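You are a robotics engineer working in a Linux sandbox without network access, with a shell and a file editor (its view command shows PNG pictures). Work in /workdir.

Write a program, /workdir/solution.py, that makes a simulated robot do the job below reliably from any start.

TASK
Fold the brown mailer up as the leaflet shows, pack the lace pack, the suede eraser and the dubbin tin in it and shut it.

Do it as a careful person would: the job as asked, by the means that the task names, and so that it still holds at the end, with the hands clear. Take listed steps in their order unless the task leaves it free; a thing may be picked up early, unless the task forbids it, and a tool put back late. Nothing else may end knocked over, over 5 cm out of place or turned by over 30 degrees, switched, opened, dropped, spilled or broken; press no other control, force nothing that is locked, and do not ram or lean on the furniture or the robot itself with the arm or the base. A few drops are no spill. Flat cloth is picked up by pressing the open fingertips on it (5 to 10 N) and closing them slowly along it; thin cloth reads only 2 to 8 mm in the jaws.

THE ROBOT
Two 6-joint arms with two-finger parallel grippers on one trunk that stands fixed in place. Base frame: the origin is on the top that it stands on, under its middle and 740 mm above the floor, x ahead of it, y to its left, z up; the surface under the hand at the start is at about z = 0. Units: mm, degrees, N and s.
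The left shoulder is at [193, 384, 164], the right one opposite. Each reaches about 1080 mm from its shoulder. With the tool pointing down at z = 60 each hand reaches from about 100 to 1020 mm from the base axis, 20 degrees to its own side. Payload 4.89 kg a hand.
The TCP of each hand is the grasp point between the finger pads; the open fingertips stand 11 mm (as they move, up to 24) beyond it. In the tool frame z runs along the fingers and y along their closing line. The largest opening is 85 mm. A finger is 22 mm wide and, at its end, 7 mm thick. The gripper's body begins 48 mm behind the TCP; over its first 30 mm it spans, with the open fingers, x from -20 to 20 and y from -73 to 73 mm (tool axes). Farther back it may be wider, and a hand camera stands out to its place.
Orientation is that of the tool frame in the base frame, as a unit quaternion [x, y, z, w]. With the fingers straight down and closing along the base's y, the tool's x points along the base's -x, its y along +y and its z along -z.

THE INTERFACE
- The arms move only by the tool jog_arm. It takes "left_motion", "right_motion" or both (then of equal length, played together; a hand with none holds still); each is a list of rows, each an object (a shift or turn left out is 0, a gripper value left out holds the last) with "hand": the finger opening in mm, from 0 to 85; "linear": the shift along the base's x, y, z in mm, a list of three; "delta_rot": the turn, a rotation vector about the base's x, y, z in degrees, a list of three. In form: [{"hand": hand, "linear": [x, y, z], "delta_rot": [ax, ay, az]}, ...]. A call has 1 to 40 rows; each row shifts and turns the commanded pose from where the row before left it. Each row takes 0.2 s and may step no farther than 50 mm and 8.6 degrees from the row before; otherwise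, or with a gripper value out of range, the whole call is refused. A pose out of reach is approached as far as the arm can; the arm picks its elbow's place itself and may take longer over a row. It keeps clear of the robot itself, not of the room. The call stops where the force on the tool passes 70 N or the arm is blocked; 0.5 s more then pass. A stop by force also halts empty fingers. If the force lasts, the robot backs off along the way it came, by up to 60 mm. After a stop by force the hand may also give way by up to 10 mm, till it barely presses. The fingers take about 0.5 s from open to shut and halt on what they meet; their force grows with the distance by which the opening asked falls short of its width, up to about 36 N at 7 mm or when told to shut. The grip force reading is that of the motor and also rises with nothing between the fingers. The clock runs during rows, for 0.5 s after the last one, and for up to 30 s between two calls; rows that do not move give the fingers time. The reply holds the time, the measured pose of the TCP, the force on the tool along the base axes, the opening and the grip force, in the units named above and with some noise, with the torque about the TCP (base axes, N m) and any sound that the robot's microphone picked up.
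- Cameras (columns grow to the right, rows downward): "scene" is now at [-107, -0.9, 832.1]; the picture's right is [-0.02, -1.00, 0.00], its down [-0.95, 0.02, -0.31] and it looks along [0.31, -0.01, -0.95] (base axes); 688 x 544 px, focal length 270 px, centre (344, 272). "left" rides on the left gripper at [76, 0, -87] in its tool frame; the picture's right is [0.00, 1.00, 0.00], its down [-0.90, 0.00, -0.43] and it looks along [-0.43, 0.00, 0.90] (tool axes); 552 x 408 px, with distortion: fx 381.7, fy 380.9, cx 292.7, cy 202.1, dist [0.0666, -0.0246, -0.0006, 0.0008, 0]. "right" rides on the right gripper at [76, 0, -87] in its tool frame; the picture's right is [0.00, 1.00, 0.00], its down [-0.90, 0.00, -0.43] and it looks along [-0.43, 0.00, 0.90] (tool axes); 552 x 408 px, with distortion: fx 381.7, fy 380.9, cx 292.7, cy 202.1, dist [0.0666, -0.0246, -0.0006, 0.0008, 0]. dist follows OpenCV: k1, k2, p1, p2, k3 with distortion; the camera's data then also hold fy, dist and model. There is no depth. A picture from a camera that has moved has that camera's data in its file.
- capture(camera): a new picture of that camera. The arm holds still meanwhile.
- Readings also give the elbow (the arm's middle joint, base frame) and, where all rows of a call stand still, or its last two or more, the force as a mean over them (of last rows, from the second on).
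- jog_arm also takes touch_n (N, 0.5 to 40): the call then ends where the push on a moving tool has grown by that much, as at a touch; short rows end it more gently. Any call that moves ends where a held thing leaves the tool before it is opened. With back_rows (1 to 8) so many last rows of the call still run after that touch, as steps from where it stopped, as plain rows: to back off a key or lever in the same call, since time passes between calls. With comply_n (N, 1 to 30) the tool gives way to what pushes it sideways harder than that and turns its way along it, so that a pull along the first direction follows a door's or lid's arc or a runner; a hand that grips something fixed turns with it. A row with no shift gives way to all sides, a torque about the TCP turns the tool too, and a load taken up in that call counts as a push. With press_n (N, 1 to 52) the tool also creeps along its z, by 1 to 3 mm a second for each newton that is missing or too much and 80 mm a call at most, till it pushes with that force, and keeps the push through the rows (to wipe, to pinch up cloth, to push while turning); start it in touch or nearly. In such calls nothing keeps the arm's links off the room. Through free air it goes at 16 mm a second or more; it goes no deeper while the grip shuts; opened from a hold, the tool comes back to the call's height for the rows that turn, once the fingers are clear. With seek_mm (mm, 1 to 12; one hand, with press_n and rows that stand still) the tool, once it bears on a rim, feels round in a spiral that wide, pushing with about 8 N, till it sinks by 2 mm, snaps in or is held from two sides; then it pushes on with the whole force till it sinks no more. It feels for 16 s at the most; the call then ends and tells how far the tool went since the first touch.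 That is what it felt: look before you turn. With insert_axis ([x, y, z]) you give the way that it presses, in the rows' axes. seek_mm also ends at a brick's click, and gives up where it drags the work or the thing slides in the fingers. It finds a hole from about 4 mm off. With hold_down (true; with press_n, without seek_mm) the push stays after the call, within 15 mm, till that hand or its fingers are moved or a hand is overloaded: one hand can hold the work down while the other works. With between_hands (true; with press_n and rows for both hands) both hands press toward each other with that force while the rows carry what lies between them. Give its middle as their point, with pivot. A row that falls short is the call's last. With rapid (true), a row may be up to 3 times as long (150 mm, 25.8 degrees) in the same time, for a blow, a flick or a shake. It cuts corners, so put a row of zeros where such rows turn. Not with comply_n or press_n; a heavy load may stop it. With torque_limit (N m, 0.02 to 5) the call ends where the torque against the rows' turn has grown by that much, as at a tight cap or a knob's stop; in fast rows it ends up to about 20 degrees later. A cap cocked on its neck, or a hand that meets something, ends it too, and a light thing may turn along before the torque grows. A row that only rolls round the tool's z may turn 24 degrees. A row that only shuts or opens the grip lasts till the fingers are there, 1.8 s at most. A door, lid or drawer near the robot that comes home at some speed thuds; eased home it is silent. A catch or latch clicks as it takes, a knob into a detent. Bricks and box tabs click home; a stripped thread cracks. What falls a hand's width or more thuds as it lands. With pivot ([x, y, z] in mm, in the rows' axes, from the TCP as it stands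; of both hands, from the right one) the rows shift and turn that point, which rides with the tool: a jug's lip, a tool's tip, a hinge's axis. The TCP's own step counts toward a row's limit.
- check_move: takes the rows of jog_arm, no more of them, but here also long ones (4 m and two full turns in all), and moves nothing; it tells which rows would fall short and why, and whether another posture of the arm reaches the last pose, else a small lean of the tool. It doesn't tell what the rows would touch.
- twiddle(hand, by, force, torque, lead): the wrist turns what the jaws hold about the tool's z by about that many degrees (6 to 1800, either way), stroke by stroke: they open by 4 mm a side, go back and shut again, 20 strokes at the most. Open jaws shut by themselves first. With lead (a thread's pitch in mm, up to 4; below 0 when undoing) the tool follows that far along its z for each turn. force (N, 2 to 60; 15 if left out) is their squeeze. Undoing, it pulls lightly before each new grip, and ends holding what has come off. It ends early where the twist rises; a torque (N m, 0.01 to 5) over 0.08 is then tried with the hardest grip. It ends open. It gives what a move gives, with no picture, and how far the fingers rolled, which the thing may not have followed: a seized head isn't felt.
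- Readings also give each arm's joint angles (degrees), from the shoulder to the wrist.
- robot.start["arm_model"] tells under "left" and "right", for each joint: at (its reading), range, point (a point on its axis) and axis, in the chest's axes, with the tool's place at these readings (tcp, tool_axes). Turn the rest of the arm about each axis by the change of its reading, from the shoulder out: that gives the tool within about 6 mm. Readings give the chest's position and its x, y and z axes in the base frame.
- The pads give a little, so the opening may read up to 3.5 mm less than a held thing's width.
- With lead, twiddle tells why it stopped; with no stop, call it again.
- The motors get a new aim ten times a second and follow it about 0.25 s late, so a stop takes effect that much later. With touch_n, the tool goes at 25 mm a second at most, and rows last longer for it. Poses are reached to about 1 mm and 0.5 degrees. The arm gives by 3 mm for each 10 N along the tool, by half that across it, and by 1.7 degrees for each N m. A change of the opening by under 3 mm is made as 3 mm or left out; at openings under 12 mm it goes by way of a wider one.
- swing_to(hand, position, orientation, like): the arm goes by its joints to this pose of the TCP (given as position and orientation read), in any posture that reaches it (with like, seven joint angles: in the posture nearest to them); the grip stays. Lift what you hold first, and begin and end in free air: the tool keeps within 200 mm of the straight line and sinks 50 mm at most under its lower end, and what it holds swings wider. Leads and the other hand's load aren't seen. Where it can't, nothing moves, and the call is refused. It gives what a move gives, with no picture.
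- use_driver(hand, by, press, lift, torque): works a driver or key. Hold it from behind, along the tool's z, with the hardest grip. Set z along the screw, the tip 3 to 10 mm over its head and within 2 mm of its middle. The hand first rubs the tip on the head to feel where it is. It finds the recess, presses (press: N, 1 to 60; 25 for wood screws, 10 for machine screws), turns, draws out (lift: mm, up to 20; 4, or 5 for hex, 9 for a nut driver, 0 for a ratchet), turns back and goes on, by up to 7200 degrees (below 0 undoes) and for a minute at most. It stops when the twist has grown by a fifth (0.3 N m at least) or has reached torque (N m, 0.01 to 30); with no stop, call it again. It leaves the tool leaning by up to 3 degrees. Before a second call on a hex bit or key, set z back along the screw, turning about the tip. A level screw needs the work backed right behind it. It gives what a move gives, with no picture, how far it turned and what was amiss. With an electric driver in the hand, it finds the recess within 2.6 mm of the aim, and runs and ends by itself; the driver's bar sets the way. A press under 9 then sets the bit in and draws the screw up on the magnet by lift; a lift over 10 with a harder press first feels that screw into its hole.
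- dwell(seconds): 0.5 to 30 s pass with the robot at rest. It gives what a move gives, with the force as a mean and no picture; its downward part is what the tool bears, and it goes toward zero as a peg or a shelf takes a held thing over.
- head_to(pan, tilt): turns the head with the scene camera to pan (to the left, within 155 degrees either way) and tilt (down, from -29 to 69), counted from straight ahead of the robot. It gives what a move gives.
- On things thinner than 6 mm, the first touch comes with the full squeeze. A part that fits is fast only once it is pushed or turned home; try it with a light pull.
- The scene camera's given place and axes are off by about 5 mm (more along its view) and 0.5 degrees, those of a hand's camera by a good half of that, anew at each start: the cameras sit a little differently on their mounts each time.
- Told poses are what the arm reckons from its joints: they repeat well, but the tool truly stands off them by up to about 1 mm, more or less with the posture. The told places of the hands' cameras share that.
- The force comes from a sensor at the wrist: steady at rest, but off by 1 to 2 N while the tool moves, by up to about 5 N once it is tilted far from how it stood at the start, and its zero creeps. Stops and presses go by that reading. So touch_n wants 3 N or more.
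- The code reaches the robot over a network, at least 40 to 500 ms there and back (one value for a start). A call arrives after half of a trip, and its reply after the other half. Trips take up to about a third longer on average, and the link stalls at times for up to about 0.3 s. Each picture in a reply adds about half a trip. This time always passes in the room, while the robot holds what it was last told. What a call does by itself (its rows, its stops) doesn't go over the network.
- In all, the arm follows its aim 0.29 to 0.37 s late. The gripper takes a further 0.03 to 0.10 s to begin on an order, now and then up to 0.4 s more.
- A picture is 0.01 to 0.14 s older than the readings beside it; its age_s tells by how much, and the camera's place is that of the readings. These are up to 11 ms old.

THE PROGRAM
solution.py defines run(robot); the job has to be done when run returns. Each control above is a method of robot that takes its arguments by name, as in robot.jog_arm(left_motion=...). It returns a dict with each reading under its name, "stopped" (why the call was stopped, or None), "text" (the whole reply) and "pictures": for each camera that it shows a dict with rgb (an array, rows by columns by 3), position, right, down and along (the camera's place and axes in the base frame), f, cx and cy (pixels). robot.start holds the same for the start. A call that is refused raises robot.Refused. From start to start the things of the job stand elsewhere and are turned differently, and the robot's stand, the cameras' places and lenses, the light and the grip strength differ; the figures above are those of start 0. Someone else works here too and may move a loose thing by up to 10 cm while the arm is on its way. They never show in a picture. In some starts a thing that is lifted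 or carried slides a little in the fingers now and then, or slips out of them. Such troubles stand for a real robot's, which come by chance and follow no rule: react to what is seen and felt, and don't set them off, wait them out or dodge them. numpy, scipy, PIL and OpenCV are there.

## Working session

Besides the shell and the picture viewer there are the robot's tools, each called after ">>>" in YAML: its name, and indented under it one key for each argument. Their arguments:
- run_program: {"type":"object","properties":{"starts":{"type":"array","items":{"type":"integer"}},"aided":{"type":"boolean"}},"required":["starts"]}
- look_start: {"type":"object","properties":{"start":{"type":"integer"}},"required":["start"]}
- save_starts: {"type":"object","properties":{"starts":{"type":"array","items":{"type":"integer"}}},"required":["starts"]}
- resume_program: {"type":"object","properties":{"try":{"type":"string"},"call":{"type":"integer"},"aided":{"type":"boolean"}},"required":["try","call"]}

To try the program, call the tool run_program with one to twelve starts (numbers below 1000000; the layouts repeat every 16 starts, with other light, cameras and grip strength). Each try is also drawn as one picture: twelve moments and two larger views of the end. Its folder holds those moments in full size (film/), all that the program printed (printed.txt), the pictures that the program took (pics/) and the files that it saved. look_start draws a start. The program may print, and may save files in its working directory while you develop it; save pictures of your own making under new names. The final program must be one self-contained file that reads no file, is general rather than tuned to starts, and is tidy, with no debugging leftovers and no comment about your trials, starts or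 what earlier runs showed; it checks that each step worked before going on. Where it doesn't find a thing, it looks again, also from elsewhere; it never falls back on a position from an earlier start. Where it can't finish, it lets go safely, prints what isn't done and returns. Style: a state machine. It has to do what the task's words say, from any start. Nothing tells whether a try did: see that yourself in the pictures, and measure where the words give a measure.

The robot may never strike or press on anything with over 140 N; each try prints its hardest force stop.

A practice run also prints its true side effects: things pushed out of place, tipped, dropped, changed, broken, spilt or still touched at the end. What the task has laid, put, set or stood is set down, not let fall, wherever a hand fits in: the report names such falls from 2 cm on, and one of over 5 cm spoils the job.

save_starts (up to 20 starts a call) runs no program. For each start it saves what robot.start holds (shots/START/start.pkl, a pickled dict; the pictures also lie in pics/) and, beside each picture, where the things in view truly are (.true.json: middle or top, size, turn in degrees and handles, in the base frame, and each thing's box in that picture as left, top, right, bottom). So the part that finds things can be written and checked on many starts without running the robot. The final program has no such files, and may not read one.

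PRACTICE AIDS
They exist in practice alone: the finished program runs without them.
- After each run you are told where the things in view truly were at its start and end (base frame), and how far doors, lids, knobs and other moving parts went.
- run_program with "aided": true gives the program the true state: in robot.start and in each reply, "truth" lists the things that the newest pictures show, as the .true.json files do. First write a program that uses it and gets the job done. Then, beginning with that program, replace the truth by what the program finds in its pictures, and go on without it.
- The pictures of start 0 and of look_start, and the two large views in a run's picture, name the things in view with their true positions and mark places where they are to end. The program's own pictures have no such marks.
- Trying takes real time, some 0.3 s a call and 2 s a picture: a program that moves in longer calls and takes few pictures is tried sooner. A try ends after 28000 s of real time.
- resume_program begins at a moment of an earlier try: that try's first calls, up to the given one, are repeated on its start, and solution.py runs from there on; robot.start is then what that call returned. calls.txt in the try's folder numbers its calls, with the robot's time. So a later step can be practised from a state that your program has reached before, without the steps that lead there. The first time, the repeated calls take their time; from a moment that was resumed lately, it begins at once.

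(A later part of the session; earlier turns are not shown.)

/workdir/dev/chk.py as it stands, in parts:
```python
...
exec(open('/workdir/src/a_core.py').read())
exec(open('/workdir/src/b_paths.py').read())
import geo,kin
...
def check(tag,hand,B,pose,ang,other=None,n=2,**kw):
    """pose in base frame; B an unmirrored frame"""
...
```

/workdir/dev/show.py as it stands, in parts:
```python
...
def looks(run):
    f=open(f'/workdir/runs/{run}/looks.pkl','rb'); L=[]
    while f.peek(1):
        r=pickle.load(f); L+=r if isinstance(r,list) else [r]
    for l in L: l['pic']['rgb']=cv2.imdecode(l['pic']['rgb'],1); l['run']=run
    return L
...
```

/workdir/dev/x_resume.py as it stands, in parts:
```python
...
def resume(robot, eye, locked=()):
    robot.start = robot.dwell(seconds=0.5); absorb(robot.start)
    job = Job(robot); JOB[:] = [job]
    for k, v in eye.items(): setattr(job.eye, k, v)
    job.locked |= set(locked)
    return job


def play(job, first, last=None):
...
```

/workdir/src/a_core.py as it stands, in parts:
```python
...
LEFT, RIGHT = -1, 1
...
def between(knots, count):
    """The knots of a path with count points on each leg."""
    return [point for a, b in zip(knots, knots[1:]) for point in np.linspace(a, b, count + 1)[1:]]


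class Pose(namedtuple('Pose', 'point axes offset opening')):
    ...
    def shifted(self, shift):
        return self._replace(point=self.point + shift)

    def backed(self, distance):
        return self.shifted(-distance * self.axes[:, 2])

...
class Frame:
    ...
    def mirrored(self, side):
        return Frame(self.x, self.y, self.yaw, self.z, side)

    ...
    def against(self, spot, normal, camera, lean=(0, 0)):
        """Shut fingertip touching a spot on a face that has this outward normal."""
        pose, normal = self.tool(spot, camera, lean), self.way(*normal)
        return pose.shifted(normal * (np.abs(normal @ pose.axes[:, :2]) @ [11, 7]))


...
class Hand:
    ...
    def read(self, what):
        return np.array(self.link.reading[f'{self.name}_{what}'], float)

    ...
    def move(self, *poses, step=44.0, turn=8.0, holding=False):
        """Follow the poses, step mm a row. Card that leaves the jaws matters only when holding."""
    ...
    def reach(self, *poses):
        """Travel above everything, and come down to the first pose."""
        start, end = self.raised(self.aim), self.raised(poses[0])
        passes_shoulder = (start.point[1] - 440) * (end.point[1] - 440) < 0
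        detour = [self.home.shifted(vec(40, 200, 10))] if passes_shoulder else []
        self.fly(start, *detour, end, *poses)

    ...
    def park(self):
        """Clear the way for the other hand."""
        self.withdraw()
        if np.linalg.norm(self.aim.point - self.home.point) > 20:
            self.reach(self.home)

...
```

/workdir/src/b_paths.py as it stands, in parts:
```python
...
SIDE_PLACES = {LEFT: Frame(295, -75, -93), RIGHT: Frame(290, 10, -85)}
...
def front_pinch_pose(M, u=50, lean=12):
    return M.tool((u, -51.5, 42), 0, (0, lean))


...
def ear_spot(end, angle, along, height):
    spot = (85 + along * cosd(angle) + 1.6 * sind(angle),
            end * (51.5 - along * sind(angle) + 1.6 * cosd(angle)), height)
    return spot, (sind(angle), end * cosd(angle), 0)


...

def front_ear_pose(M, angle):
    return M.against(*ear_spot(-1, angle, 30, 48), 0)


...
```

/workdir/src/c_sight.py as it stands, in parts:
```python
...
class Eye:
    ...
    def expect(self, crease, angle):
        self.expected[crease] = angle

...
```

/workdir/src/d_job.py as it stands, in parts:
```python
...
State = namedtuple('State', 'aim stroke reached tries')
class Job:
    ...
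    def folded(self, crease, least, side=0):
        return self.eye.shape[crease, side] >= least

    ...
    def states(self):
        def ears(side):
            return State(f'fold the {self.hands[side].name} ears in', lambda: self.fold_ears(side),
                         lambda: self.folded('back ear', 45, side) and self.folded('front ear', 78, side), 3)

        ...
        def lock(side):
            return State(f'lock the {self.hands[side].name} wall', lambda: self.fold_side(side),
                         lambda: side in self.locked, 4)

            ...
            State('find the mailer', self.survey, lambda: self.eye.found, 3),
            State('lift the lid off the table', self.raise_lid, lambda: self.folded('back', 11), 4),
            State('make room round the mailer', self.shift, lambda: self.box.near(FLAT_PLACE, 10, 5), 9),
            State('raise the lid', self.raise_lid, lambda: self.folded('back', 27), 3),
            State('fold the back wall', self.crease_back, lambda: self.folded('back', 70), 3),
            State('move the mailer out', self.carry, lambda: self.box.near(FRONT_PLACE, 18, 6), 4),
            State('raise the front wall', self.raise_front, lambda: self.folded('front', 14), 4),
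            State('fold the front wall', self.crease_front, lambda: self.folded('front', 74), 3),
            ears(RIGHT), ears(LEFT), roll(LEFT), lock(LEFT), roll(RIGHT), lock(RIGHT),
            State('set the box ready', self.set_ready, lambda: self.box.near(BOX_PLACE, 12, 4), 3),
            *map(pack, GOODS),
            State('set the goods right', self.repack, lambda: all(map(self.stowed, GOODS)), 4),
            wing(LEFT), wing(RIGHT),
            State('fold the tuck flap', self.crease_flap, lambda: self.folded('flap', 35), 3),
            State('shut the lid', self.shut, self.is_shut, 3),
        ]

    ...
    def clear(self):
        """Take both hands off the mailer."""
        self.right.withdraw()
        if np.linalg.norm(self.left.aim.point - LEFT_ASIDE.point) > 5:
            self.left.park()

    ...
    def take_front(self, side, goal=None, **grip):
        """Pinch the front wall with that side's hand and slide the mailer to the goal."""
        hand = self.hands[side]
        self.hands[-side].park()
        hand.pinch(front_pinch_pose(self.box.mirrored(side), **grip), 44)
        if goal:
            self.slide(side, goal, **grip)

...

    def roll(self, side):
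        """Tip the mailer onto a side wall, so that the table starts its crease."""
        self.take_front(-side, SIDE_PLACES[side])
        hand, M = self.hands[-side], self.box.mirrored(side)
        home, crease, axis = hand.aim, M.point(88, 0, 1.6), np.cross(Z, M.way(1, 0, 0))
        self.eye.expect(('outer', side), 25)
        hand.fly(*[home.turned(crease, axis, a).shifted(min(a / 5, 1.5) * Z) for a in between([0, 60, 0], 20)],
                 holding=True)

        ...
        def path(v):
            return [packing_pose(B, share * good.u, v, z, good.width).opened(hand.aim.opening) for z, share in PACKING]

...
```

```bash
cd /workdir; cat dev/x_log.py dev/x_resume.py dev/y1.py dev/y2.py dev/show.py; cat mk.sh; ls runs | tail -8; cat runs/053_start118/printed.txt | tail -80
```

```text
# ================================================================ DEV (logging only; truth, if any, is only printed)
import pickle
np.set_printoptions(precision=1, suppress=True)
NAMES = {'back wall': ('back', 0), 'front wall': ('front', 0), 'lid': ('lid', 0), 'tuck flap': ('flap', 0)}
for _s, _n in ((LEFT, 'left'), (RIGHT, 'right')):
    for _a, _b in (('back ear', 'back ear'), ('front ear', 'front ear'), ('outer wall', 'outer'), ('wall top', 'top'), ('inner wall', 'inner'), ('lid wing', 'wing')):
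        NAMES[f'{_n} {_a}'] = (_b, _s)
SHORT = {k: ''.join(w[0] for w in n.split()).upper() for n, k in NAMES.items()}
LOOKS = []; SEEN = {}; CALLS = [0]; TAG = ['']; JOB = []; AG = [0]; SAID = {}


def absorb(rep):
    for t in rep.get('truth') or []:
        SEEN[t['name'].replace('brown mailer ', '')] = dict(t, call=CALLS[0])


_call = Link.call
def call(self, control, **kw):
    s = _call(self, control, **kw); CALLS[0] += 1; absorb(self.reading)
    for l in self.reading['text'].splitlines():
        if 'heard' in l: print(f'  [{CALLS[0]}]', l)
    if s and 'as much as' not in s: print(f'  [{CALLS[0]}] stop:', s[:70])
    return s
Link.call = call


def view(self, zoom=1.0):
    hand = self.hand; rep = hand.link.robot.capture(camera=hand.name); CALLS[0] += 1; absorb(rep)
    pic = dict(rep['pictures'][hand.name]); rec = dict(pic, rgb=cv2.imencode('.png', pic['rgb'])[1])
    rec = dict(pic=rec, zoom=zoom, kind='', tag=TAG[0], call=CALLS[0], seen=dict(SEEN), tips=hand.aim.point, eye={k: (v.copy() if hasattr(v, 'copy') else v) for k, v in vars(self).items() if k not in ('hand', 'overview')}, locked=set(JOB[0].locked))
    pickle.dump(rec, open('looks.pkl', 'ab'))
    return View(pic, zoom)
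Eye.view = view


def fresh(name):
    return SEEN[name] if name in SEEN and SEEN[name]['call'] == CALLS[0] else None


_refine = Fit.refine
def refine(self, *a):
    r = _refine(self, *a); AG[0] = r[1]; return r
Fit.refine = refine

_look = Eye.look
def look(self):
    n = CALLS[0]
    try: _look(self)
    finally:
        s = self.shape; t = SEEN.get('brown mailer'); out = []
        for name, k in NAMES.items():
            tr = fresh(name); off = tr and abs(tr['now'] - s[k]) > 4
            if (abs(s[k] - SAID.get(k, 0)) > 3 and k not in self.settled) or (off and abs(tr['now'] - SAID.get((k, 't'), 999)) > 3):
                out.append(f"{SHORT[k]}={s[k]:.0f}" + (f"/{tr['now']:.0f}" if tr else '')); SAID[k] = s[k]
                if tr: SAID[k, 't'] = tr['now']
        err = f" e{vec(s['x'] - t['centre'][0], s['y'] - t['centre'][1], s['yaw'] - t['yaw'])}" if t else ''
        print(f"[{CALLS[0]}] {self.hand.link.reading['time_s']:.0f}s {TAG[0]}: ({s['x']:.0f},{s['y']:.0f},{s['yaw']:.0f}){err} ag{AG[0]:.2f}", *out)
        if TAG[0].startswith(('pack', 'set the goods')):
            P = [(g, self.in_box(g)) for g in GOODS]
            print('    in box', *[f"{g.name[:4]}{self.box.local(p.origin)[:2]}{(p.yaw - self.box.yaw) % 180 - 90:.0f}" + (f"/{self.box.local(vec(*SEEN[g.name]['centre']))}" if g.name in SEEN else '') for g, p in P if p])
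Eye.look = look

_follow = Eye.follow
def follow(self, good, place):
    p = _follow(self, good, place); t = SEEN.get(good.name)
    if not p.near(place, 5) or t: print(f'    [{CALLS[0]}] {good.name} {place.origin[:2]} -> {p.origin[:2]} {p.yaw:.0f} ag{AG[0]:.2f}', t and p.local(vec(*t['centre']))[:2] if t else '')
    return p
Eye.follow = follow

_overhang = Eye.overhang
def overhang(self, good):
    o = _overhang(self, good); t = SEEN.get(good.name)
    print(f'    [{CALLS[0]}] overhang', (o @ self.box.axes)[:2], f'ag{AG[0]:.2f}', ((vec(*t['centre']) - self.hand.aim.point) @ self.box.axes, t['tilt']) if t else '')
    return o
Eye.overhang = overhang

_land = Hand.land
def land(self, *a):
    _land(self, *a)
    if TAG[0].startswith('shut') and self.name == 'right': print('    lid z', round(self.aim.point[2], 1))
Hand.land = land

_work = Job.work
def work(self, state):
    TAG[0] = state.aim; JOB[:] = [self]; _work(self, state)
    if state.aim.startswith('find'): print('    mount', np.round([self.eye.shape[k] for k in MOUNT], 2).tolist())
Job.work = work


# ---- resume hook: the eye's state is given as text (a logged look's 'eye' entry)
def resume(robot, eye, locked=()):
    robot.start = robot.dwell(seconds=0.5); absorb(robot.start)
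    job = Job(robot); JOB[:] = [job]
    for k, v in eye.items(): setattr(job.eye, k, v)
    job.locked |= set(locked)
    return job


def play(job, first, last=None):
    states = job.states(); names = [s.aim for s in states]
    ix = lambda a: a if a is None or isinstance(a, int) else next(i for i, n in enumerate(names) if a in n)
    for state in states[ix(first):ix(last)]:
        try: job.work(state)
        except Failed as failure:
            print(f'Could not {state.aim}: {failure}.'); return False
    return True


def run(robot):
    job = Job(robot); job.right.withdraw(); job.right.park()
    for side in (RIGHT, LEFT):
        hand, M = job.hands[-side], SIDE_PLACES[side].mirrored(side)
        job.hands[side].park()
        home = front_pinch_pose(SIDE_PLACES[side].mirrored(-side)); hand.reach(home)
        crease, axis = M.point(88, 0, 1.6), np.cross(Z, M.way(1, 0, 0))
        for a in (20, 30, 40, 50, 60, 70, 30, 0):
            p = home.turned(crease, axis, a); hand.move(p, step=9, turn=3); m = hand.measured(p)
            print(side, a, m.point - p.point, Rotation.from_matrix(m.axes @ p.axes.T).as_rotvec(degrees=True), hand.read('joint angles'), [l for l in hand.link.reading['text'].splitlines()[:2]][0][:150])
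        hand.park()


def run(robot):
    job = Job(robot); absorb(robot.start); hand = job.right
    TAG[0] = 'survey'; job.eye.survey(); job.eye.look()
    job.left.reach(LEFT_ASIDE)
    for good in GOODS:
        TAG[0] = good.name
        try:
            job.pick(good)
            back = hand.aim
            over = packing_pose(Frame(280, 40, -82), good, 98, 0).opened(hand.aim.opening)
            hand.move(over.shifted(vec(-50, 90, 0)).at_height(45), over.shifted(vec(-50, 90, 0)), over, step=25, holding=True)
            snap(hand, 'held', good=good.name); t = SEEN[good.name]
            print('   held', hand.aim.axes.T @ (np.array(t['centre']) - hand.aim.point), t['yaw'], t['tilt'], hand.read('opening'))
            hand.move(over.shifted(vec(-50, 90, 0)), back, back.at_height(22), step=30, holding=True)
            hand.feel(back.at_height(0), 3, step=3); hand.grip(good.width + 10); hand.move(back.opened(good.width + 10))
        except Failed as f:
            print('FAILED', good.name, f, hand.read('opening'), hand.read('position'), hand.link.reading['text'][-300:])
            snap(hand, 'lost', good=good.name); hand.fly(hand.aim.opened(85).raised())
            hand.fly(view_pose(vec(200, 120, 400), vec(200, 150, 0), Y)); snap(hand, 'lost', good=good.name); print(SEEN[good.name])
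    hand.fly(hand.aim.raised())
import sys,pickle,cv2,numpy as np
def sheet(items,out,cols=4,scale=.6):
    ims=[]
    for im,tag in items:
        im=cv2.resize(np.ascontiguousarray(im),None,fx=scale,fy=scale,interpolation=cv2.INTER_AREA); cv2.putText(im,tag,(3,12),0,.42,(255,0,0)); ims.append(im)
    while len(ims)%cols: ims.append(ims[0]*0)
    cv2.imwrite(out,np.vstack([np.hstack(ims[i:i+cols]) for i in range(0,len(ims),cols)])[...,::-1])
def looks(run):
    f=open(f'/workdir/runs/{run}/looks.pkl','rb'); L=[]
    while f.peek(1):
        r=pickle.load(f); L+=r if isinstance(r,list) else [r]
    for l in L: l['pic']['rgb']=cv2.imdecode(l['pic']['rgb'],1); l['run']=run
    return L
if __name__=='__main__':
    L=looks(sys.argv[1]); idx=eval(sys.argv[2]) if len(sys.argv)>2 else range(len(L))
    sheet([(L[i]['pic']['rgb'],f"{i} c{L[i]['call']} {L[i]['tag']}") for i in idx],'/workdir/tmp/m.png',int(sys.argv[3]) if len(sys.argv)>3 else 4,float(sys.argv[4]) if len(sys.argv)>4 else .6)
#!/bin/sh
cd /workdir && cat src/a_core.py src/b_paths.py src/c_sight.py src/d_job.py > solution.py
for f in "$@"; do cat dev/$f.py >> solution.py; done
python3 -m py_compile solution.py
052_start104
052_start105
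052_start106
052_start107
052_start108
052_start109
053_start118
054_start118
[14] 28s find the mailer: (166,-70,-126) e[-0.8  0.1  0.1] ag0.93
    mount [-0.4, -2.62, 5.55, 0.21, -0.15, -0.03]
  [31] stop: stopped in row 3 (right hand): the held thing left the tool; the comma
[35] 91s lift the lid off the table: (166,-65,-127) e[-2.   1.5  0.1] ag0.77 BW=22/23
[42] 112s make room round the mailer: (205,-103,-125) e[-1.6  1.4 -0.8] ag0.76
[49] 130s make room round the mailer: (210,-112,-124) e[-2.   1.3 -0.1] ag0.78
[64] 175s make room round the mailer: (212,-105,-86) e[-2.8  0.3 -0.8] ag0.84
[71] 193s make room round the mailer: (211,-112,-85) e[-2.2  0.4 -0.4] ag0.83
  [87] stop: stopped in row 3 (right hand): the held thing left the tool; the comma
[91] 253s raise the lid: (208,-107,-86) e[-1.2  0.8  0. ] ag0.88 BW=45/43
[111] 309s fold the back wall: (208,-103,-87) e[-1.   0.4 -0.7] ag0.93 BW=85/84 LBE=-14/-14 RBE=-15/-14
[121] 334s move the mailer out: (274,-82,-72) e[-1.5  0.1 -0.4] ag0.91
[143] 392s raise the front wall: (277,-82,-73) e[-1.6 -0.2 -0.3] ag0.84 FW=23/24
[162] 440s fold the front wall: (279,-77,-73) e[-1.1 -0.5  0. ] ag0.93 FW=87/87 LFE=-18/-19 RFE=-18/-19
[185] 503s fold the right ears in: (294,-75,-93) e[-1.4  0.6 -0.4] ag0.90 BW=81/81 RBE=64/62 RFE=91/90
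[203] 558s fold the left ears in: (294,-74,-93) e[-1.  -0.3 -0.2] ag0.95 BW=77/76 LBE=65/64 LFE=92/90
[212] 586s start the left wall: (294,-75,-93) e[-1.   0.1 -0.2] ag0.91 BW=72/71 LOW=25
  [221] stop: stopped in row 4 (left hand): the held thing left the tool; the comman
  [231] heard: click
[240] 659s lock the left wall: (285,-74,-93) e[-0.5  0.8 -0.1] ag0.93
[254] 697s start the right wall: (291,6,-85) e[-0.6  0.5 -0.5] ag0.90 ROW=7
[268] 732s start the right wall: (290,8,-86) e[-0.  1. -0.] ag0.92
start the right wall: the left arm cannot reach [234.  55.  42.]
[282] 767s start the right wall: (290,8,-86) e[-0.4  0.4 -0.7] ag0.94
Could not start the right wall: the left arm cannot reach [234.  55.  42.].
Not done: start the right wall, lock the right wall, set the box ready, pack the lace pack, pack the suede eraser, pack the dubbin tin, set the goods right, fold the left wing, fold the right wing, fold the tuck flap, shut the lid.
```

```bash
cd /workdir; ls runs/053_start118 runs/053_start118/film; sed -n 200,260p runs/053_start118/calls.txt | cut -c1-260
```

```text
runs/053_start118:
calls.txt
film
film.png
looks.pkl
pics
printed.txt
solution.py

runs/053_start118/film:
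00_0s.png
01_26s.png
02_69s.png
03_97s.png
04_131s.png
05_186s.png
06_235s.png
07_334s.png
08_413s.png
09_517s.png
10_718s.png
11_770s.png
200 552.2 s jog_arm
201 554.4 s jog_arm
202 558.1 s jog_arm
203 558.4 s capture
204 563.8 s jog_arm
205 566.0 s jog_arm
206 567.6 s jog_arm
207 576.6 s jog_arm
208 578.5 s jog_arm
209 580.0 s jog_arm
210 582.2 s jog_arm
211 585.9 s jog_arm
212 586.2 s capture
213 590.7 s jog_arm
214 593.0 s jog_arm
215 596.9 s jog_arm
216 601.3 s jog_arm
217 610.9 s jog_arm
218 614.6 s jog_arm
219 616.4 s jog_arm
220 618.3 s jog_arm
221 620.2 s jog_arm
222 621.4 s jog_arm
223 623.1 s jog_arm
224 624.8 s jog_arm
225 626.6 s jog_arm
226 628.3 s jog_arm
227 630.0 s jog_arm
228 632.4 s jog_arm
229 635.2 s jog_arm
230 640.8 s jog_arm
231 642.9 s jog_arm
232 644.4 s jog_arm
233 646.4 s jog_arm
234 649.5 s jog_arm
235 650.6 s jog_arm
236 652.6 s jog_arm
237 654.1 s jog_arm
238 655.4 s jog_arm
239 659.1 s jog_arm
240 659.4 s capture
241 663.0 s jog_arm
242 666.9 s jog_arm
243 669.0 s jog_arm
244 672.0 s jog_arm
245 680.9 s jog_arm
246 682.0 s jog_arm
247 683.2 s jog_arm
248 686.3 s jog_arm
249 687.9 s jog_arm
250 690.0 s jog_arm
251 692.3 s jog_arm
252 693.5 s jog_arm
253 696.6 s jog_arm
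254 696.9 s capture
255 700.3 s jog_arm
256 703.9 s jog_arm
257 706.0 s jog_arm
258 707.5 s jog_arm
259 716.5 s jog_arm
260 717.6 s jog_arm
```

```bash
cd /workdir
python3 - <<'E'
import re
p='/workdir/src/b_paths.py'; s=open(p).read()
s=s.replace('''def front_ear_pose(M, angle):''','''def ear_tuck_pose(M, angle):
    return M.against(*ear_spot(1, angle, 30, 52), -90, (-90, 28))


def front_ear_pose(M, angle):''')
open(p,'w').write(s)
p='/workdir/src/d_job.py'; s=open(p).read()
s=s.replace('''            ears(RIGHT), ears(LEFT), roll(LEFT), lock(LEFT), roll(RIGHT), lock(RIGHT),
''','''            ears(RIGHT), ears(LEFT), roll(LEFT), lock(LEFT),
            State('tuck the right back ear in', self.tuck_ear, lambda: self.folded('back ear', 80, RIGHT), 3),
            roll(RIGHT), lock(RIGHT),
''')
s=s.replace('''    def roll(self, side):
''','''    def tuck_ear(self):
        """Once the back wall is locked upright, an ear that sticks out would jam the side wall under it."""
        self.take_front(LEFT, SIDE_PLACES[RIGHT])
        B, hand = self.box, self.right
        start = ear_tuck_pose(B, 35)
        hand.reach(start.backed(70), start)
        self.eye.expect(('back ear', RIGHT), 88)
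        for swing in ([35, 100, 170], [170, 75]):
            hand.move(*[ear_tuck_pose(B, a) for a in between(swing, 13)], step=8)
        hand.park()

    def roll(self, side):
''')
open(p,'w').write(s)
E
python3 - <<'E'
import sys; sys.path.insert(0,'/workdir/dev')
from show import looks
L=looks('053_start118')
for i,l in enumerate(L): print(i,l['call'],l['tag'],l['locked'])
import numpy as np
l=[l for l in L if l['call']==254][0]
print({k:(v if not isinstance(v,dict) else {a:round(float(b),2) for a,b in v.items()}) for k,v in l['eye'].items()})
E
cat dev/chk.py; sed -n 1,90p dev/geo.py
```

```text
0 2 find the mailer set()
1 4 find the mailer set()
2 6 find the mailer set()
3 9 find the mailer set()
4 14 find the mailer set()
5 35 lift the lid off the table set()
6 42 make room round the mailer set()
7 49 make room round the mailer set()
8 64 make room round the mailer set()
9 71 make room round the mailer set()
10 91 raise the lid set()
11 111 fold the back wall set()
12 121 move the mailer out set()
13 143 raise the front wall set()
14 162 fold the front wall set()
15 185 fold the right ears in set()
16 203 fold the left ears in set()
17 212 start the left wall set()
18 240 lock the left wall {-1}
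19 254 start the right wall {-1}
20 268 start the right wall {-1}
21 282 start the right wall {-1}
{'found': True, 'tint': array([0.20728254, 0.31675148], dtype=float32), 'shape': {'x': 285.46, 'y': -74.21, 'yaw': -93.13, ('floor', 0): 0.0, ('back', 0): 88.4, ('front', 0): 88.5, ('lid', 0): -0.28, ('flap', 0): -0.31, ('back ear', -1): 90.0, ('front ear', -1): 90.0, ('wing', -1): -0.48, ('outer', -1): 89.77, ('top', -1): 87.99, ('inner', -1): 90.0, ('back ear', 1): 64.0, ('front ear', 1): 91.0, ('wing', 1): -0.91, ('outer', 1): 0.21, ('top', 1): -0.08, ('inner', 1): -0.07, ('mount', 0): -0.4, ('mount', 1): -2.62, ('mount', 2): 5.55, ('mount', 3): 0.21, ('mount', 4): -0.15, ('mount', 5): -0.03}, 'rest': {('floor', 0): 0.0, ('back', 0): 88.5, ('front', 0): 88.5, ('lid', 0): 0.0, ('flap', 0): 0.0, ('back ear', -1): 90.0, ('front ear', -1): 90.0, ('wing', -1): 0.0, ('outer', -1): 90.0, ('top', -1): 88.0, ('inner', -1): 90.0, ('back ear', 1): 64.0, ('front ear', 1): 91.0, ('wing', 1): 0.0, ('outer', 1): 0.0, ('top', 1): 0.0, ('inner', 1): 0.0}, 'expected': {'x': 290.0, 'y': 10.0, 'yaw': -85.0, ('outer', 1): 25.0}, 'settled': {('front', 0), ('back ear', -1), ('front ear', -1), ('top', -1), ('back', 0), ('inner', -1), ('outer', -1)}}
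import sys; sys.path.insert(0,'/workdir/dev')
exec(open('/workdir/src/a_core.py').read())
exec(open('/workdir/src/b_paths.py').read())
import geo,kin
np.set_printoptions(precision=1,suppress=True)
def check(tag,hand,B,pose,ang,other=None,n=2,**kw):
    """pose in base frame; B an unmirrored frame"""
    p,R=pose.tcp,pose.axes
    r=geo.armcheck(hand,p,R,pose.opening)
    if r is None: print(tag,'no ik'); return
    c=geo.clear(B.local(p),B.axes.T@R,pose.opening,ang,**kw)[:n]
    o=''
    if other is not None:
        r2=kin.arm('left' if hand=='right' else 'right',other.tcp,other.axes,other.opening)
        o=kin.pairs(r['caps'],r2[1])
    print(f"{tag} {hand[0]} el{r['q'][2]:.0f} q6 {r['q'][4]:.0f} q7 {r['q'][5]:.0f} self{r['self']} post{r['post'][0]} leaf{r['leaf']} low{r['low']}",c,o)
def ev(hand,poses,others=None):
    o=[]; oh='left' if hand=='right' else 'right'
    for k,p in enumerate(poses):
        r=geo.armcheck(hand,p.tcp,p.axes,p.opening)
        d=999
        if r and others is not None:
            q=others; r2=kin.arm(oh,q.tcp,q.axes,q.opening); d=kin.pairs(r['caps'],r2[1])[0] if r2 else -99
        o.append((r['q'][2],r['self'][0],r['leaf'],r['post'][0],d) if r else (999,-99,-99,-99,-99))
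    o=np.array(o); return f"el{o[:,0].max():.0f} s{o[:,1].min():.0f} lf{o[:,2].min():.0f} p{o[:,3].min():.0f}"+(f" o{o[:,4].min():.0f}" if others is not None else '')
def armpanel(hand,B,pose,ang,names=None):
    """least clearance between the arm's links and the panels"""
    r=kin.arm(hand,pose.tcp,pose.axes,pose.opening)
    if r is None: return (-99,'noik')
    best=(999,'')
    for n,pan in geo.panels(ang).items():
        if names and n not in names: continue
        for k,a,b,rad in r[1]:
            if k in('fin','link','base','sh'): continue
            Y=B.local(a+np.linspace(0,1,12)[:,None]*(b-a)); d=geo.pdist(pan,Y).min()-rad
            if d<best[0]: best=(round(float(d)),f'{k}-{n}')
    return best
import numpy as np
from scipy.spatial.transform import Rotation as Rot
import kin
A=lambda *v: np.array(v,float)
EAR=[(0,3),(43,3),(47,7),(47,61),(24,74.5),(0,74.5)]
WING=[(0,3),(20,7),(37,16),(52,29),(65.5,45),(65.5,70),(0,96)]
FLAP=[(0,-72.5),(46,-72.5),(58,-69),(65.5,-61),(68.5,-50),(68.5,50),(65.5,61),(58,69),(46,72.5),(0,72.5)]
def rect(l,w,w2=None): w2=w2 or w; return [(0,-w),(l,-w2),(l,w2),(0,w)]
def panels(a):
    """name -> (origin, e1 (away from hinge), e2 (along hinge), n (inner face), polygon)"""
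    g=lambda k: np.radians(a.get(k,0.)); P={}
    def add(name,o,d,e,n,poly):
        t=g(name); d,n=np.cos(t)*d+np.sin(t)*n,np.cos(t)*n-np.sin(t)*d
        P[name]=(o,d,e,n,np.array(poly,float)); return o,d,e,n
    U,V,Z=np.eye(3); c=1.6*Z
    add('floor',c-88*U,U,V,Z,rect(176,51.5))
    for w,s in (('B',1),('F',-1)):
        o,d,e,n=add(w,c+s*51.5*V,s*V,U,Z,rect(75.5,85))
        for q,t in (('L',-1),('R',1)): add(q+w+'E',o+t*85*U,t*U,d,n,EAR)
        if w=='B':
            o,d,e,n=add('lid',o+75.5*d,d,U,n,rect(99.5,77.5))
            for q,t in (('L',-1),('R',1)): add(q+'W',o+t*77.5*U,t*U,d,n,WING)
            add('flap',o+99.5*d,d,U,n,FLAP)
    for q,t in (('L',-1),('R',1)):
        o,d,e,n=add(q+'O',c+t*88*U,t*U,V,Z,rect(76,53.5))
        o,d,e,n=add(q+'T',o+76*d,d,V,n,rect(6.5,49))
        add(q+'I',o+6.5*d,d,V,n,rect(74,49,46.5))
    return P
def pdist(pan,X):
    o,d,e,n,poly=pan; r=X-o; q=np.stack([r@d,r@e],-1); h=np.abs(r@n)
    a=poly; b=np.roll(poly,-1,0); ab=b-a
    w=q[:,None]-a[None]; t=np.clip((w*ab).sum(-1)/(ab*ab).sum(-1),0,1)
    D=np.linalg.norm(w-t[...,None]*ab,axis=-1).min(1)
    cr=ab[None,:,0]*w[...,1]-ab[None,:,1]*w[...,0]
    D[(cr>=0).all(1)|(cr<=0).all(1)]=0
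    return np.where(D>0,np.hypot(D,np.maximum(h-1.6,0)),h-1.6)
def boxpts(x,y,z,st=6):
    ax=[np.linspace(a,b,max(2,int(np.ceil(abs(b-a)/st))+1)) for a,b in (x,y,z)]
    G=np.stack(np.meshgrid(*ax,indexing='ij'),-1); m=np.ones(G.shape[:3],bool); m[1:-1,1:-1,1:-1]=0
    return G[m]
_c={}
def grip(g):
    g=round(g)
    if g in _c: return _c[g]
    w=g/2; tz=kin.tipz(g); parts={}
    f=[];k=[]
    ky=np.interp(g,[0,40,85],[63,72,75]); kz=np.interp(g,[0,40,85],[-62,-70,-80])
    for s in (1,-1):
        f+=[boxpts((-11,11),(s*w,s*(w+7)),(tz-37,tz),4),boxpts((-9,9),(s*(w+7),s*(w+12.5)),(tz-37,tz-7),5)]
        for t in np.linspace(0,1,7):
            y=(1-t)*(w+25)+t*ky; z=(1-t)*(tz-42)+t*kz
            k.append(boxpts((-17,17),(s*(y-20),s*y),(z-4,z+2),9))
        k.append(boxpts((-19.5,19.5),(s*w,s*(w+20)),(tz-50,tz-38),7))
    parts['fin']=np.vstack(f); parts['link']=np.vstack(k)
    parts['palm']=boxpts((-20,20),(-45,45),(-100,-48),10)
    t=np.radians(np.arange(0,360,15))
    parts['body']=np.vstack([np.stack([r*np.cos(t),r*np.sin(t),z+0*t],-1) for z,r in [(-80,30),(-90,36)]+[(z,39) for z in range(-100,-285,-12)]])
    parts['cam']=np.vstack([boxpts((72,100),(-22,22),(-115,-80),8),boxpts((38,80),(-12,12),(-125,-108),10)])
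    parts['lamp']=boxpts((-56,-38),(-16,16),(-120,-82),7)
    names=np.concatenate([[n]*len(p) for n,p in parts.items()])
    _c[g]=(np.vstack(list(parts.values())),names); return _c[g]
def clear(p,R,g,ang,skip=(),tipskip=(),tipr=14):
    """min clearance of the gripper (pose in the box frame) to each panel"""
    X0,names=grip(g); X=p+X0@R.T; out=[]; tz=kin.tipz(g)
    for n,pan in panels(ang).items():
        if n in skip: continue
        D=pdist(pan,X)
        if n in tipskip: D=np.where(X0[:,2]>tz-tipr,99,D)
        i=D.argmin(); out.append((round(float(D[i]),1),n,str(names[i])))
    m=names!='fin'; i=X[m,2].argmin(); out.append((round(float(X[m,2][i]),1),'table',str(names[m][i])))
    return sorted(out)
def leaflet(c,yaw):
    a=np.radians(yaw); U=A(np.cos(a),np.sin(a),0); V=A(-np.sin(a),np.cos(a),0); t=np.radians(54)
    d=np.cos(t)*V+np.sin(t)*A(0,0,1); L=265/np.sin(t)
    return (A(c[0],c[1],133)-d*L/2,d,U,np.cross(U,d),np.array(rect(L,210),float))
LAY=[((152,-126),-92,(542,-4),-85),((160,-94),-93,(609,-25),-91),((153,-85),-69,(582,-55),-81),((162,-84),-58,(558,-74),-95),((137,-126),-79,(600,-42),-95),((149,-125),-92,(586,-92),-86),((167,-70),-126,(570,-106),-105),((109,-130),-95,(600,-126),-92),((174,-50),-82,(603,-7),-97),((150,-106),-107,(566,18),-85),((101,-147),-99,(597,-6),-84),((130,-126),-83,(532,-146),-90),((170,-10),-122,(597,-64),-84),((145,-105),-70,(546,-118),-82),((147,-128),-128,(569,-101),-93),((165,-76),-104,(562,-31),-86)]
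LEAF=[leaflet(l[2],l[3]) for l in LAY]
def armcheck(hand,p,R,g=0,leaves=LEAF):
    r=kin.arm(hand,p,R,g)
    if r is None: return None
    q,caps=r
    X=np.vstack([p+grip(g)[0][::3]@R.T]); lf=min(pdist(l,X).min() for l in leaves)
    for k,a,b,rad in caps:
        if k in('w1','w2','w3','fa'):
            Y=a+np.linspace(0,1,6)[:,None]*(b-a); lf=min(lf,min(pdist(l,Y).min() for l in leaves)-rad)
    low=min(min(a[2],b[2])-rad for k,a,b,rad in caps if k in('w1','w2','w3','fa'))
    return dict(q=q.round(),self=kin.selfclear(caps),post=kin.pairs([c for c in caps if c[0] not in('sh','base')],kin.POST),leaf=round(float(lf)),low=round(low),caps=caps)
if __name__=='__main__':
    for k,l in enumerate(LEAF):
        print(k,(l[0]+210*l[2]).round(),(l[0]-210*l[2]).round())
```

```bash
cd /workdir; cat > tmp/c1.py <<'E'
exec(open('/workdir/dev/chk.py').read())
B=SIDE_PLACES[RIGHT]; ang=dict(B=88,F=88,LBE=90,LFE=90,LO=90,LT=88,LI=90,RFE=90,RBE=62)
hold=front_pinch_pose(B.mirrored(LEFT))
s=ear_tuck_pose(B,35)
for d in (70,40,20,0): check(f'back{d}','right',B,s.backed(d),ang,hold,3)
check('up','right',B,s.backed(70).shifted(60*Z),ang,hold,3)
for a in (60,80,95,110,125,140,155,170): check(f'a{a}','right',B,ear_tuck_pose(B,a),{**ang,'RBE':max(a,62)},hold,3,tipskip=('RBE',))
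p=ear_tuck_pose(B,75)
for d in (0,20,45): check(f'out{d}','right',B,p.backed(d),{**ang,'RBE':88},hold,3)
for z in (30,60,100): check(f'out z{z}','right',B,p.backed(45).shifted(z*Z),{**ang,'RBE':88},hold,3)
E
python3 tmp/c1.py
```

```text
back70 r el144 q6 107 q7 35 self(80.0, 'w3-fa') post149.0 leaf159 low256 [(31.7, 'RW', 'fin'), (43.8, 'RBE', 'fin'), (45.7, 'lid', 'fin')] (69.0, 'link-lamp')
back40 r el145 q6 106 q7 33 self(80.0, 'w3-fa') post153.0 leaf133 low229 [(15.1, 'RBE', 'fin'), (16.7, 'RW', 'fin'), (33.8, 'B', 'fin')] (73.0, 'link-lamp')
back20 r el146 q6 106 q7 32 self(81.0, 'w3-fa') post158.0 leaf115 low211 [(2.4, 'RBE', 'fin'), (13.6, 'RW', 'fin'), (23.3, 'B', 'fin')] (80.0, 'link-lamp')
back0 r el146 q6 105 q7 31 self(81.0, 'w3-fa') post165.0 leaf97 low194 [(2.4, 'RBE', 'fin'), (8.4, 'RW', 'link'), (17.4, 'lid', 'link')] (89.0, 'link-lamp')
up r el138 q6 107 q7 35 self(81.0, 'w3-fa') post176.0 leaf195 low316 [(37.6, 'RW', 'fin'), (47.2, 'lid', 'fin'), (50.7, 'flap', 'fin')] (90.0, 'link-lamp')
a60 r el146 q6 106 q7 33 self(80.0, 'w3-fa') post150.0 leaf109 low194 [(-1.5, 'RBE', 'fin'), (13.0, 'RFE', 'link'), (20.5, 'B', 'fin')] (77.0, 'link-lamp')
a80 r el145 q6 107 q7 36 self(80.0, 'w3-fa') post137.0 leaf116 low194 [(-1.4, 'RBE', 'fin'), (8.5, 'RFE', 'link'), (20.2, 'B', 'fin')] (65.0, 'link-lamp')
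a95 r el144 q6 108 q7 37 self(80.0, 'w3-fa') post130.0 leaf120 low194 [(-1.5, 'RBE', 'fin'), (7.1, 'RFE', 'link'), (21.3, 'B', 'fin')] (57.0, 'link-lamp')
a110 r el144 q6 108 q7 38 self(79.0, 'w3-fa') post125.0 leaf121 low194 [(1.1, 'RBE', 'fin'), (6.3, 'RFE', 'fin'), (22.7, 'B', 'fin')] (52.0, 'link-lamp')
a125 r el143 q6 109 q7 39 self(79.0, 'w3-fa') post122.0 leaf122 low194 [(3.5, 'RBE', 'fin'), (6.4, 'RFE', 'fin'), (22.6, 'B', 'fin')] (47.0, 'link-lamp')
a140 r el141 q6 109 q7 40 self(79.0, 'w3-fa') post120.0 leaf120 low194 [(6.8, 'RBE', 'fin'), (7.6, 'RFE', 'link'), (20.3, 'B', 'fin')] (43.0, 'link-lamp')
a155 r el140 q6 109 q7 40 self(79.0, 'w3-fa') post121.0 leaf117 low194 [(8.5, 'RBE', 'fin'), (9.9, 'RFE', 'link'), (15.4, 'B', 'fin')] (41.0, 'link-lamp')
a170 r el139 q6 109 q7 40 self(79.0, 'w3-fa') post125.0 leaf111 low194 [(8.0, 'B', 'fin'), (9.2, 'RBE', 'fin'), (14.6, 'RFE', 'link')] (38.0, 'link-link')
out0 r el146 q6 107 q7 35 self(80.0, 'w3-fa') post140.0 leaf115 low194 [(2.6, 'RBE', 'fin'), (9.3, 'RFE', 'link'), (20.2, 'B', 'fin')] (68.0, 'link-lamp')
out20 r el145 q6 107 q7 36 self(80.0, 'w3-fa') post134.0 leaf132 low211 [(7.9, 'RBE', 'fin'), (14.2, 'RFE', 'fin'), (28.5, 'RW', 'fin')] (59.0, 'link-lamp')
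out45 r el144 q6 108 q7 38 self(80.0, 'w3-fa') post128.0 leaf154 low233 [(22.4, 'RFE', 'fin'), (26.7, 'RBE', 'fin'), (39.3, 'RW', 'fin')] (52.0, 'link-lamp')
out z30 r el142 q6 108 q7 38 self(80.0, 'w3-fa') post138.0 leaf172 low263 [(40.3, 'RW', 'fin'), (44.5, 'lid', 'fin'), (47.6, 'RFE', 'fin')] (55.0, 'link-lamp')
out z60 r el139 q6 108 q7 38 self(80.0, 'w3-fa') post151.0 leaf189 low293 [(41.4, 'RW', 'fin'), (45.4, 'lid', 'fin'), (52.2, 'flap', 'fin')] (65.0, 'link-lamp')
out z100 r el135 q6 108 q7 38 self(80.0, 'w3-fa') post174.0 leaf213 low333 [(48.9, 'flap', 'fin'), (50.4, 'lid', 'fin'), (51.0, 'RW', 'fin')] (88.0, 'link-w3')
```

```bash
cd /workdir; sed -i 's/start = ear_tuck_pose(B, 35)/start = ear_tuck_pose(B, 30)/; s/for swing in (\[35, 100, 170\]/for swing in ([30, 100, 170]/' src/d_job.py
cat > dev/eyeof.py <<'E'
"""python3 dev/eyeof.py RUN CALL -> prints 'EYE = ...; LOCKED = ...' as the eye stood after the look at CALL (taken from the next record)"""
import sys; sys.path.insert(0,'/workdir/dev')
from show import looks
import numpy as np
L=looks(sys.argv[1]); c=int(sys.argv[2])
l=next(l for l in L if l['call']>c); l0=[l for l in L if l['call']<=c][-1]; e=l['eye']
r=lambda d:{a:round(float(b),2) for a,b in d.items()}
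print(f"\n\nEYE = dict(found=True, tint=np.array({[round(float(t),4) for t in e['tint']]}), shape={r(e['shape'])}, rest={r(e['rest'])}, expected={{}}, settled={l0['eye']['settled'] or 'set()'})")
print(f"LOCKED = {l0['locked'] or 'set()'}")
E
python3 dev/eyeof.py 053_start118 240 > dev/eye240.py
cat > dev/y1.py <<'E'


def run(robot):
    job = resume(robot, EYE, LOCKED)
    play(job, 'tuck the right')
    job.clear(); job.right.park()
E
./mk.sh x_log x_resume eye240 y1; cat dev/eye240.py | cut -c1-300
```

```text
EYE = dict(found=True, tint=np.array([0.2073, 0.3168]), shape={'x': 285.46, 'y': -74.21, 'yaw': -93.13, ('floor', 0): 0.0, ('back', 0): 88.4, ('front', 0): 88.5, ('lid', 0): -0.28, ('flap', 0): -0.31, ('back ear', -1): 90.0, ('front ear', -1): 90.0, ('wing', -1): -0.48, ('outer', -1): 89.77, ('top',
LOCKED = {-1}
```

>>> resume_program:
  try: "053_start118"
  call: 240
  aided: true

```text
start 118: the program ran to its end; ended at 1198 s after 218 calls; force stops 0; side effects: none; picture: runs/055_start118/film.png
truly, at the start (base frame, mm): brown mailer middle [167.0, -70.0, 2.0], turned -126.0 degrees; lace pack middle [173.0, 254.0, 12.0], turned -86.0 degrees; brown mailer inside top [171.0, -73.0, 3.0], turned -126.0 degrees; suede eraser middle [117.0, 248.0, 12.0], turned -81.0 degrees; dubbin tin middle [50.0, 241.0, 13.0], turned -84.0 degrees; door lever middle [664.0, 661.0, 281.0], turned to -0.0 degrees (shut 0.0, open 40.0); mailer leaflet middle [570.0, -106.0, 133.0], turned -105.0 degrees; brown mailer left lid wing middle [371.0, -87.0, 2.0], turned to 0.0 degrees (shut 90.0, open 0.0); brown mailer left back ear middle [301.0, -34.0, 2.0], turned to 0.0 degrees (shut 90.0, open 0.0); brown mailer left inner wall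 middle [288.0, 98.0, 2.0], turned to 0.0 degrees (shut 90.0, open 0.0); brown mailer left wall top middle [264.0, 65.0, 2.0], turned to 0.0 degrees (shut 90.0, open 0.0); brown mailer left outer wall middle [241.0, 32.0, 2.0], turned to -0.0 degrees (shut 90.0, open 0.0); orange t-shirt middle [351.0, 300.0, 30.0], its own corners (two of the hem, then the upper outer ends) [[274.0, 321.0, 2.0], [340.0, 271.0, 4.0], [339.0, 214.0, 1.0], [296.0, 389.0, 1.0]], the middle of its top edge [450.0, 275.0, 9.0], 18% lying open; brown mailer lid middle [311.0, -173.0, 2.0], turned to -0.0 degrees (shut 90.0, open 0.0); brown mailer tuck flap middle [379.0, -222.0, 2.0], turned to -0.0 degrees (shut 90.0, open 0.0); brown mailer back wall middle [240.0, -122.0, 2.0], turned to -0.0 degrees (shut 90.0, open 0.0)
truly, at the end (base frame, mm): orange t-shirt middle [351.0, 300.0, 30.0], its own corners (two of the hem, then the upper outer ends) [[274.0, 321.0, 2.0], [340.0, 271.0, 4.0], [339.0, 214.0, 1.0], [296.0, 389.0, 1.0]], the middle of its top edge [450.0, 275.0, 9.0], 18% lying open; brown mailer left wall top middle [305.0, 62.0, 77.0], turned to 87.4 degrees (shut 90.0, open 0.0); brown mailer left outer wall middle [304.0, 65.0, 39.0], turned to 89.6 degrees (shut 90.0, open 0.0); yellow t-shirt middle [317.0, -507.0, 30.0], its own corners (two of the hem, then the upper outer ends) [[283.0, -579.0, 2.0], [343.0, -523.0, 4.0], [399.0, -533.0, 1.0], [220.0, -545.0, 1.0]], the middle of its top edge [359.0, -414.0, 9.0], 18% lying open; brown mailer left inner wall middle [305.0, 58.0, 40.0], turned to 92.0 degrees (shut 90.0, open 0.0); brown mailer right wall top middle [323.0, -108.0, 77.0], turned to 89.9 degrees (shut 90.0, open 0.0); brown mailer lid middle [314.0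, -23.0, 74.0], turned to 91.5 degrees (shut 90.0, open 0.0); brown mailer right outer wall middle [323.0, -111.0, 39.0], turned to 89.6 degrees (shut 90.0, open 0.0); brown mailer right lid wing middle [325.0, -99.0, 47.0], turned to 89.6 degrees (shut 90.0, open 0.0); brown mailer right inner wall middle [322.0, -104.0, 40.0], turned to 89.6 degrees (shut 90.0, open 0.0); brown mailer back wall middle [364.0, -17.0, 39.0], turned to 91.0 degrees (shut 90.0, open 0.0); mailer leaflet middle [570.0, -106.0, 133.0], turned -105.0 degrees; brown mailer tuck flap middle [265.0, -28.0, 38.0], turned to 88.2 degrees (shut 90.0, open 0.0); brown mailer front wall middle [262.0, -28.0, 39.0], turned to 89.3 degrees (shut 90.0, open 0.0); folded blue t-shirt middle [571.0, -503.0, 31.0], turned -89.0 degrees; goods tray middle [106.0, 247.0, 6.0], turned -84.0 degrees
truly, parts that move: door lever turns from 0 (shut) to 40 (open) degrees: -0 at the start, -0 to -0 on the way, -0 at the end; brown mailer left lid wing turns from 90 (shut) to 0 (open) degrees: 0 at the start, 0 to 172 on the way, 89.8 at the end; brown mailer left back ear turns from 90 (shut) to 0 (open) degrees: 0 at the start, -33.1 to 90 on the way, 89.5 at the end; brown mailer left inner wall turns from 90 (shut) to 0 (open) degrees: 0 at the start, 0 to 109.4 on the way, 92 at the end; brown mailer left wall top turns from 90 (shut) to 0 (open) degrees: 0 at the start, 0 to 91.8 on the way, 87.4 at the end; brown mailer left outer wall turns from 90 (shut) to 0 (open) degrees: -0 at the start, -0.2 to 90.3 on the way, 89.6 at the end; brown mailer lid turns from 90 (shut) to 0 (open) degrees: -0 at the start, -16.3 to 91.5 on the way, 91.5 at the end; brown mailer tuck flap turns from 90 (shut) to 0 (open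) degrees: -0 at the start, -1 to 116.2 on the way, 88.2 at the end
[16] 706s tuck the right back ear in: (290,9,-86) e[-0.1  1.2 -0.6] ag0.95 RBE=85 RFE=91
[27] 736s start the right wall: (289,9,-86) e[ 0.2  1.  -0.6] ag0.92 ROW=21
  [34] stop: stopped in row 14 (right hand): the held thing left the tool; the comm
  [39] heard: click
  [39] stop: stopped in row 4 (right hand): the held thing left the tool; the comma
[59] 813s lock the right wall: (288,9,-86) e[-1.1  0.2 -0.7] ag0.97
[69] 836s set the box ready: (315,-21,-82) e[-0.3 -0.  -0.4] ag0.94
    [78] lace pack [173.2 253.4] -> [173.1 253.1] -86 ag1.00 [-0.9 -0. ]
    [85] overhang [ 1.1 -0.5] ag1.00 (array([0.4, 0.8, 2. ]), 0)
[94] 891s pack the lace pack: (315,-21,-82) e[-0.2 -0.1 -0.4] ag0.92
    in box lace[-51.8   4.5]2/[-53.1   3.3  11. ]
    [102] suede eraser [118.9 240. ] -> [119.  238.9] -81 ag0.87 [-9.3 -0.6]
    [109] overhang [0.6 2.5] ag0.80 (array([0.4, 9.3, 2. ]), 0)
[118] 942s pack the suede eraser: (315,-21,-82) e[-1.3 -0.1 -0.4] ag0.93
    in box lace[-54.2   3.6]-2/[-53.    4.3  11. ] sued[52.4 -0. ]-1/[52.6  9.4 11. ]
    [126] dubbin tin [ 50.2 240.5] -> [ 49.9 239.5] -90 ag0.94 [-1.5  0.1]
    [133] overhang [ 1.  -3.4] ag1.00 (array([ 1.2,  0.1, -1. ]), 0)
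[142] 990s pack the dubbin tin: (315,-21,-82) e[-0.7 -0.2 -0.4] ag0.92
    in box lace[-54.5   3.7]-1/[-53.2   2.8  11. ] sued[53.4 -0.1]-1/[53.5  8.7 11. ] dubb[0.7 5.2]82/[ 0.7  6.7 12. ]
[158] 1035s fold the left wing: (314,-22,-83) e[-1.2 -0.7  0. ] ag0.93 LLW=91/90
[173] 1076s fold the right wing: (313,-22,-83) e[-0.9 -0.2 -0.3] ag0.91 RLW=91/90
[193] 1126s fold the tuck flap: (312,-23,-84) e[-0.7  0.   0.2] ag1.00 L=-4/-6 TF=48/49
    lid z 74.2
[216] 1194s shut the lid: (312,-23,-84) e[-1.5 -0.   0. ] ag1.00 L=82/92 TF=90/88
```

View /workdir/runs/055_start118/film.png

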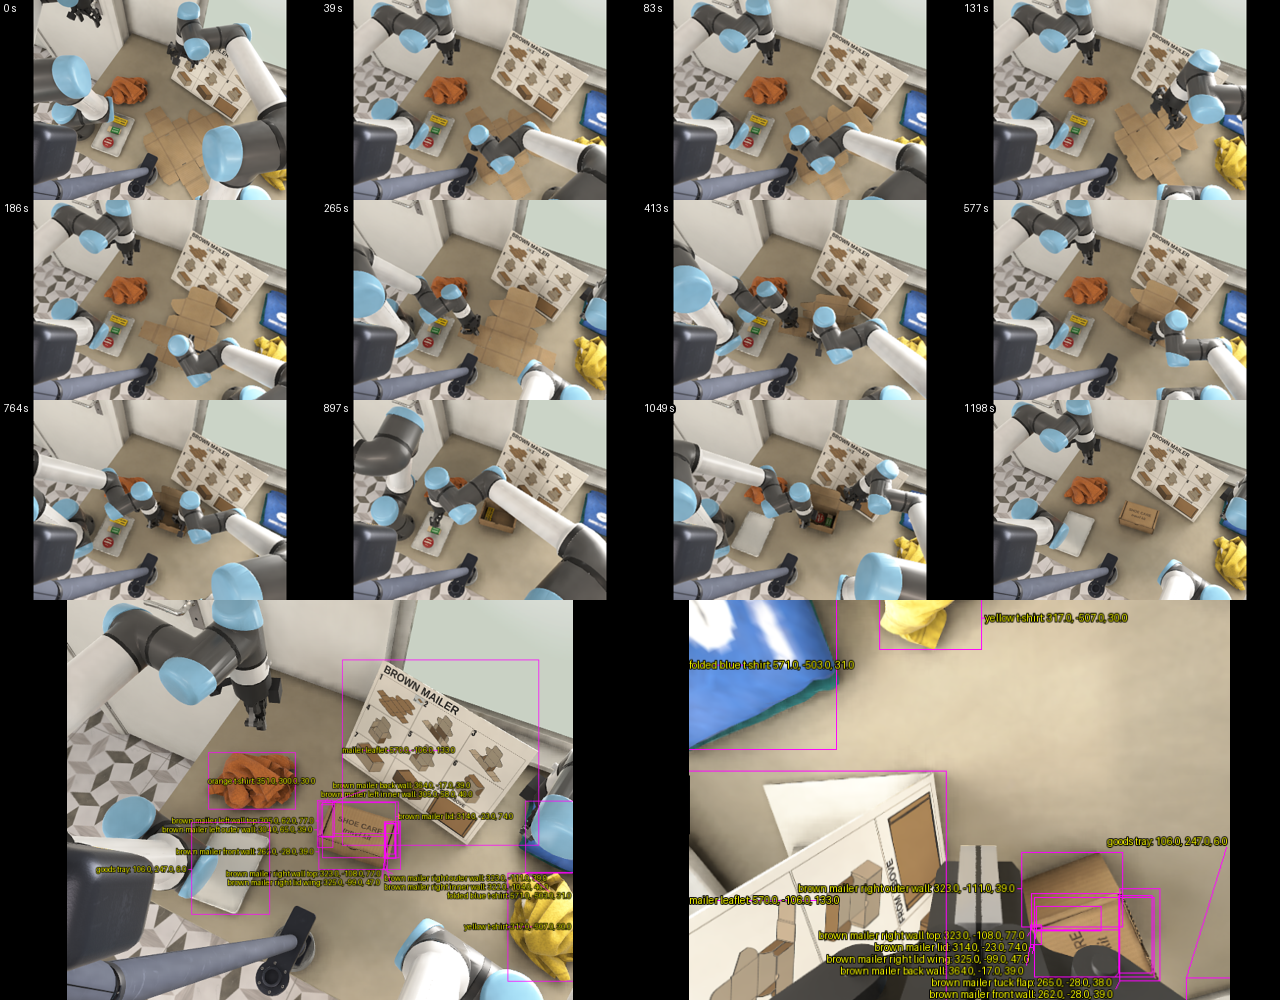

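```bash
cd /workdir; cp -r src src_ctx7a
```

```text
(no output)
```

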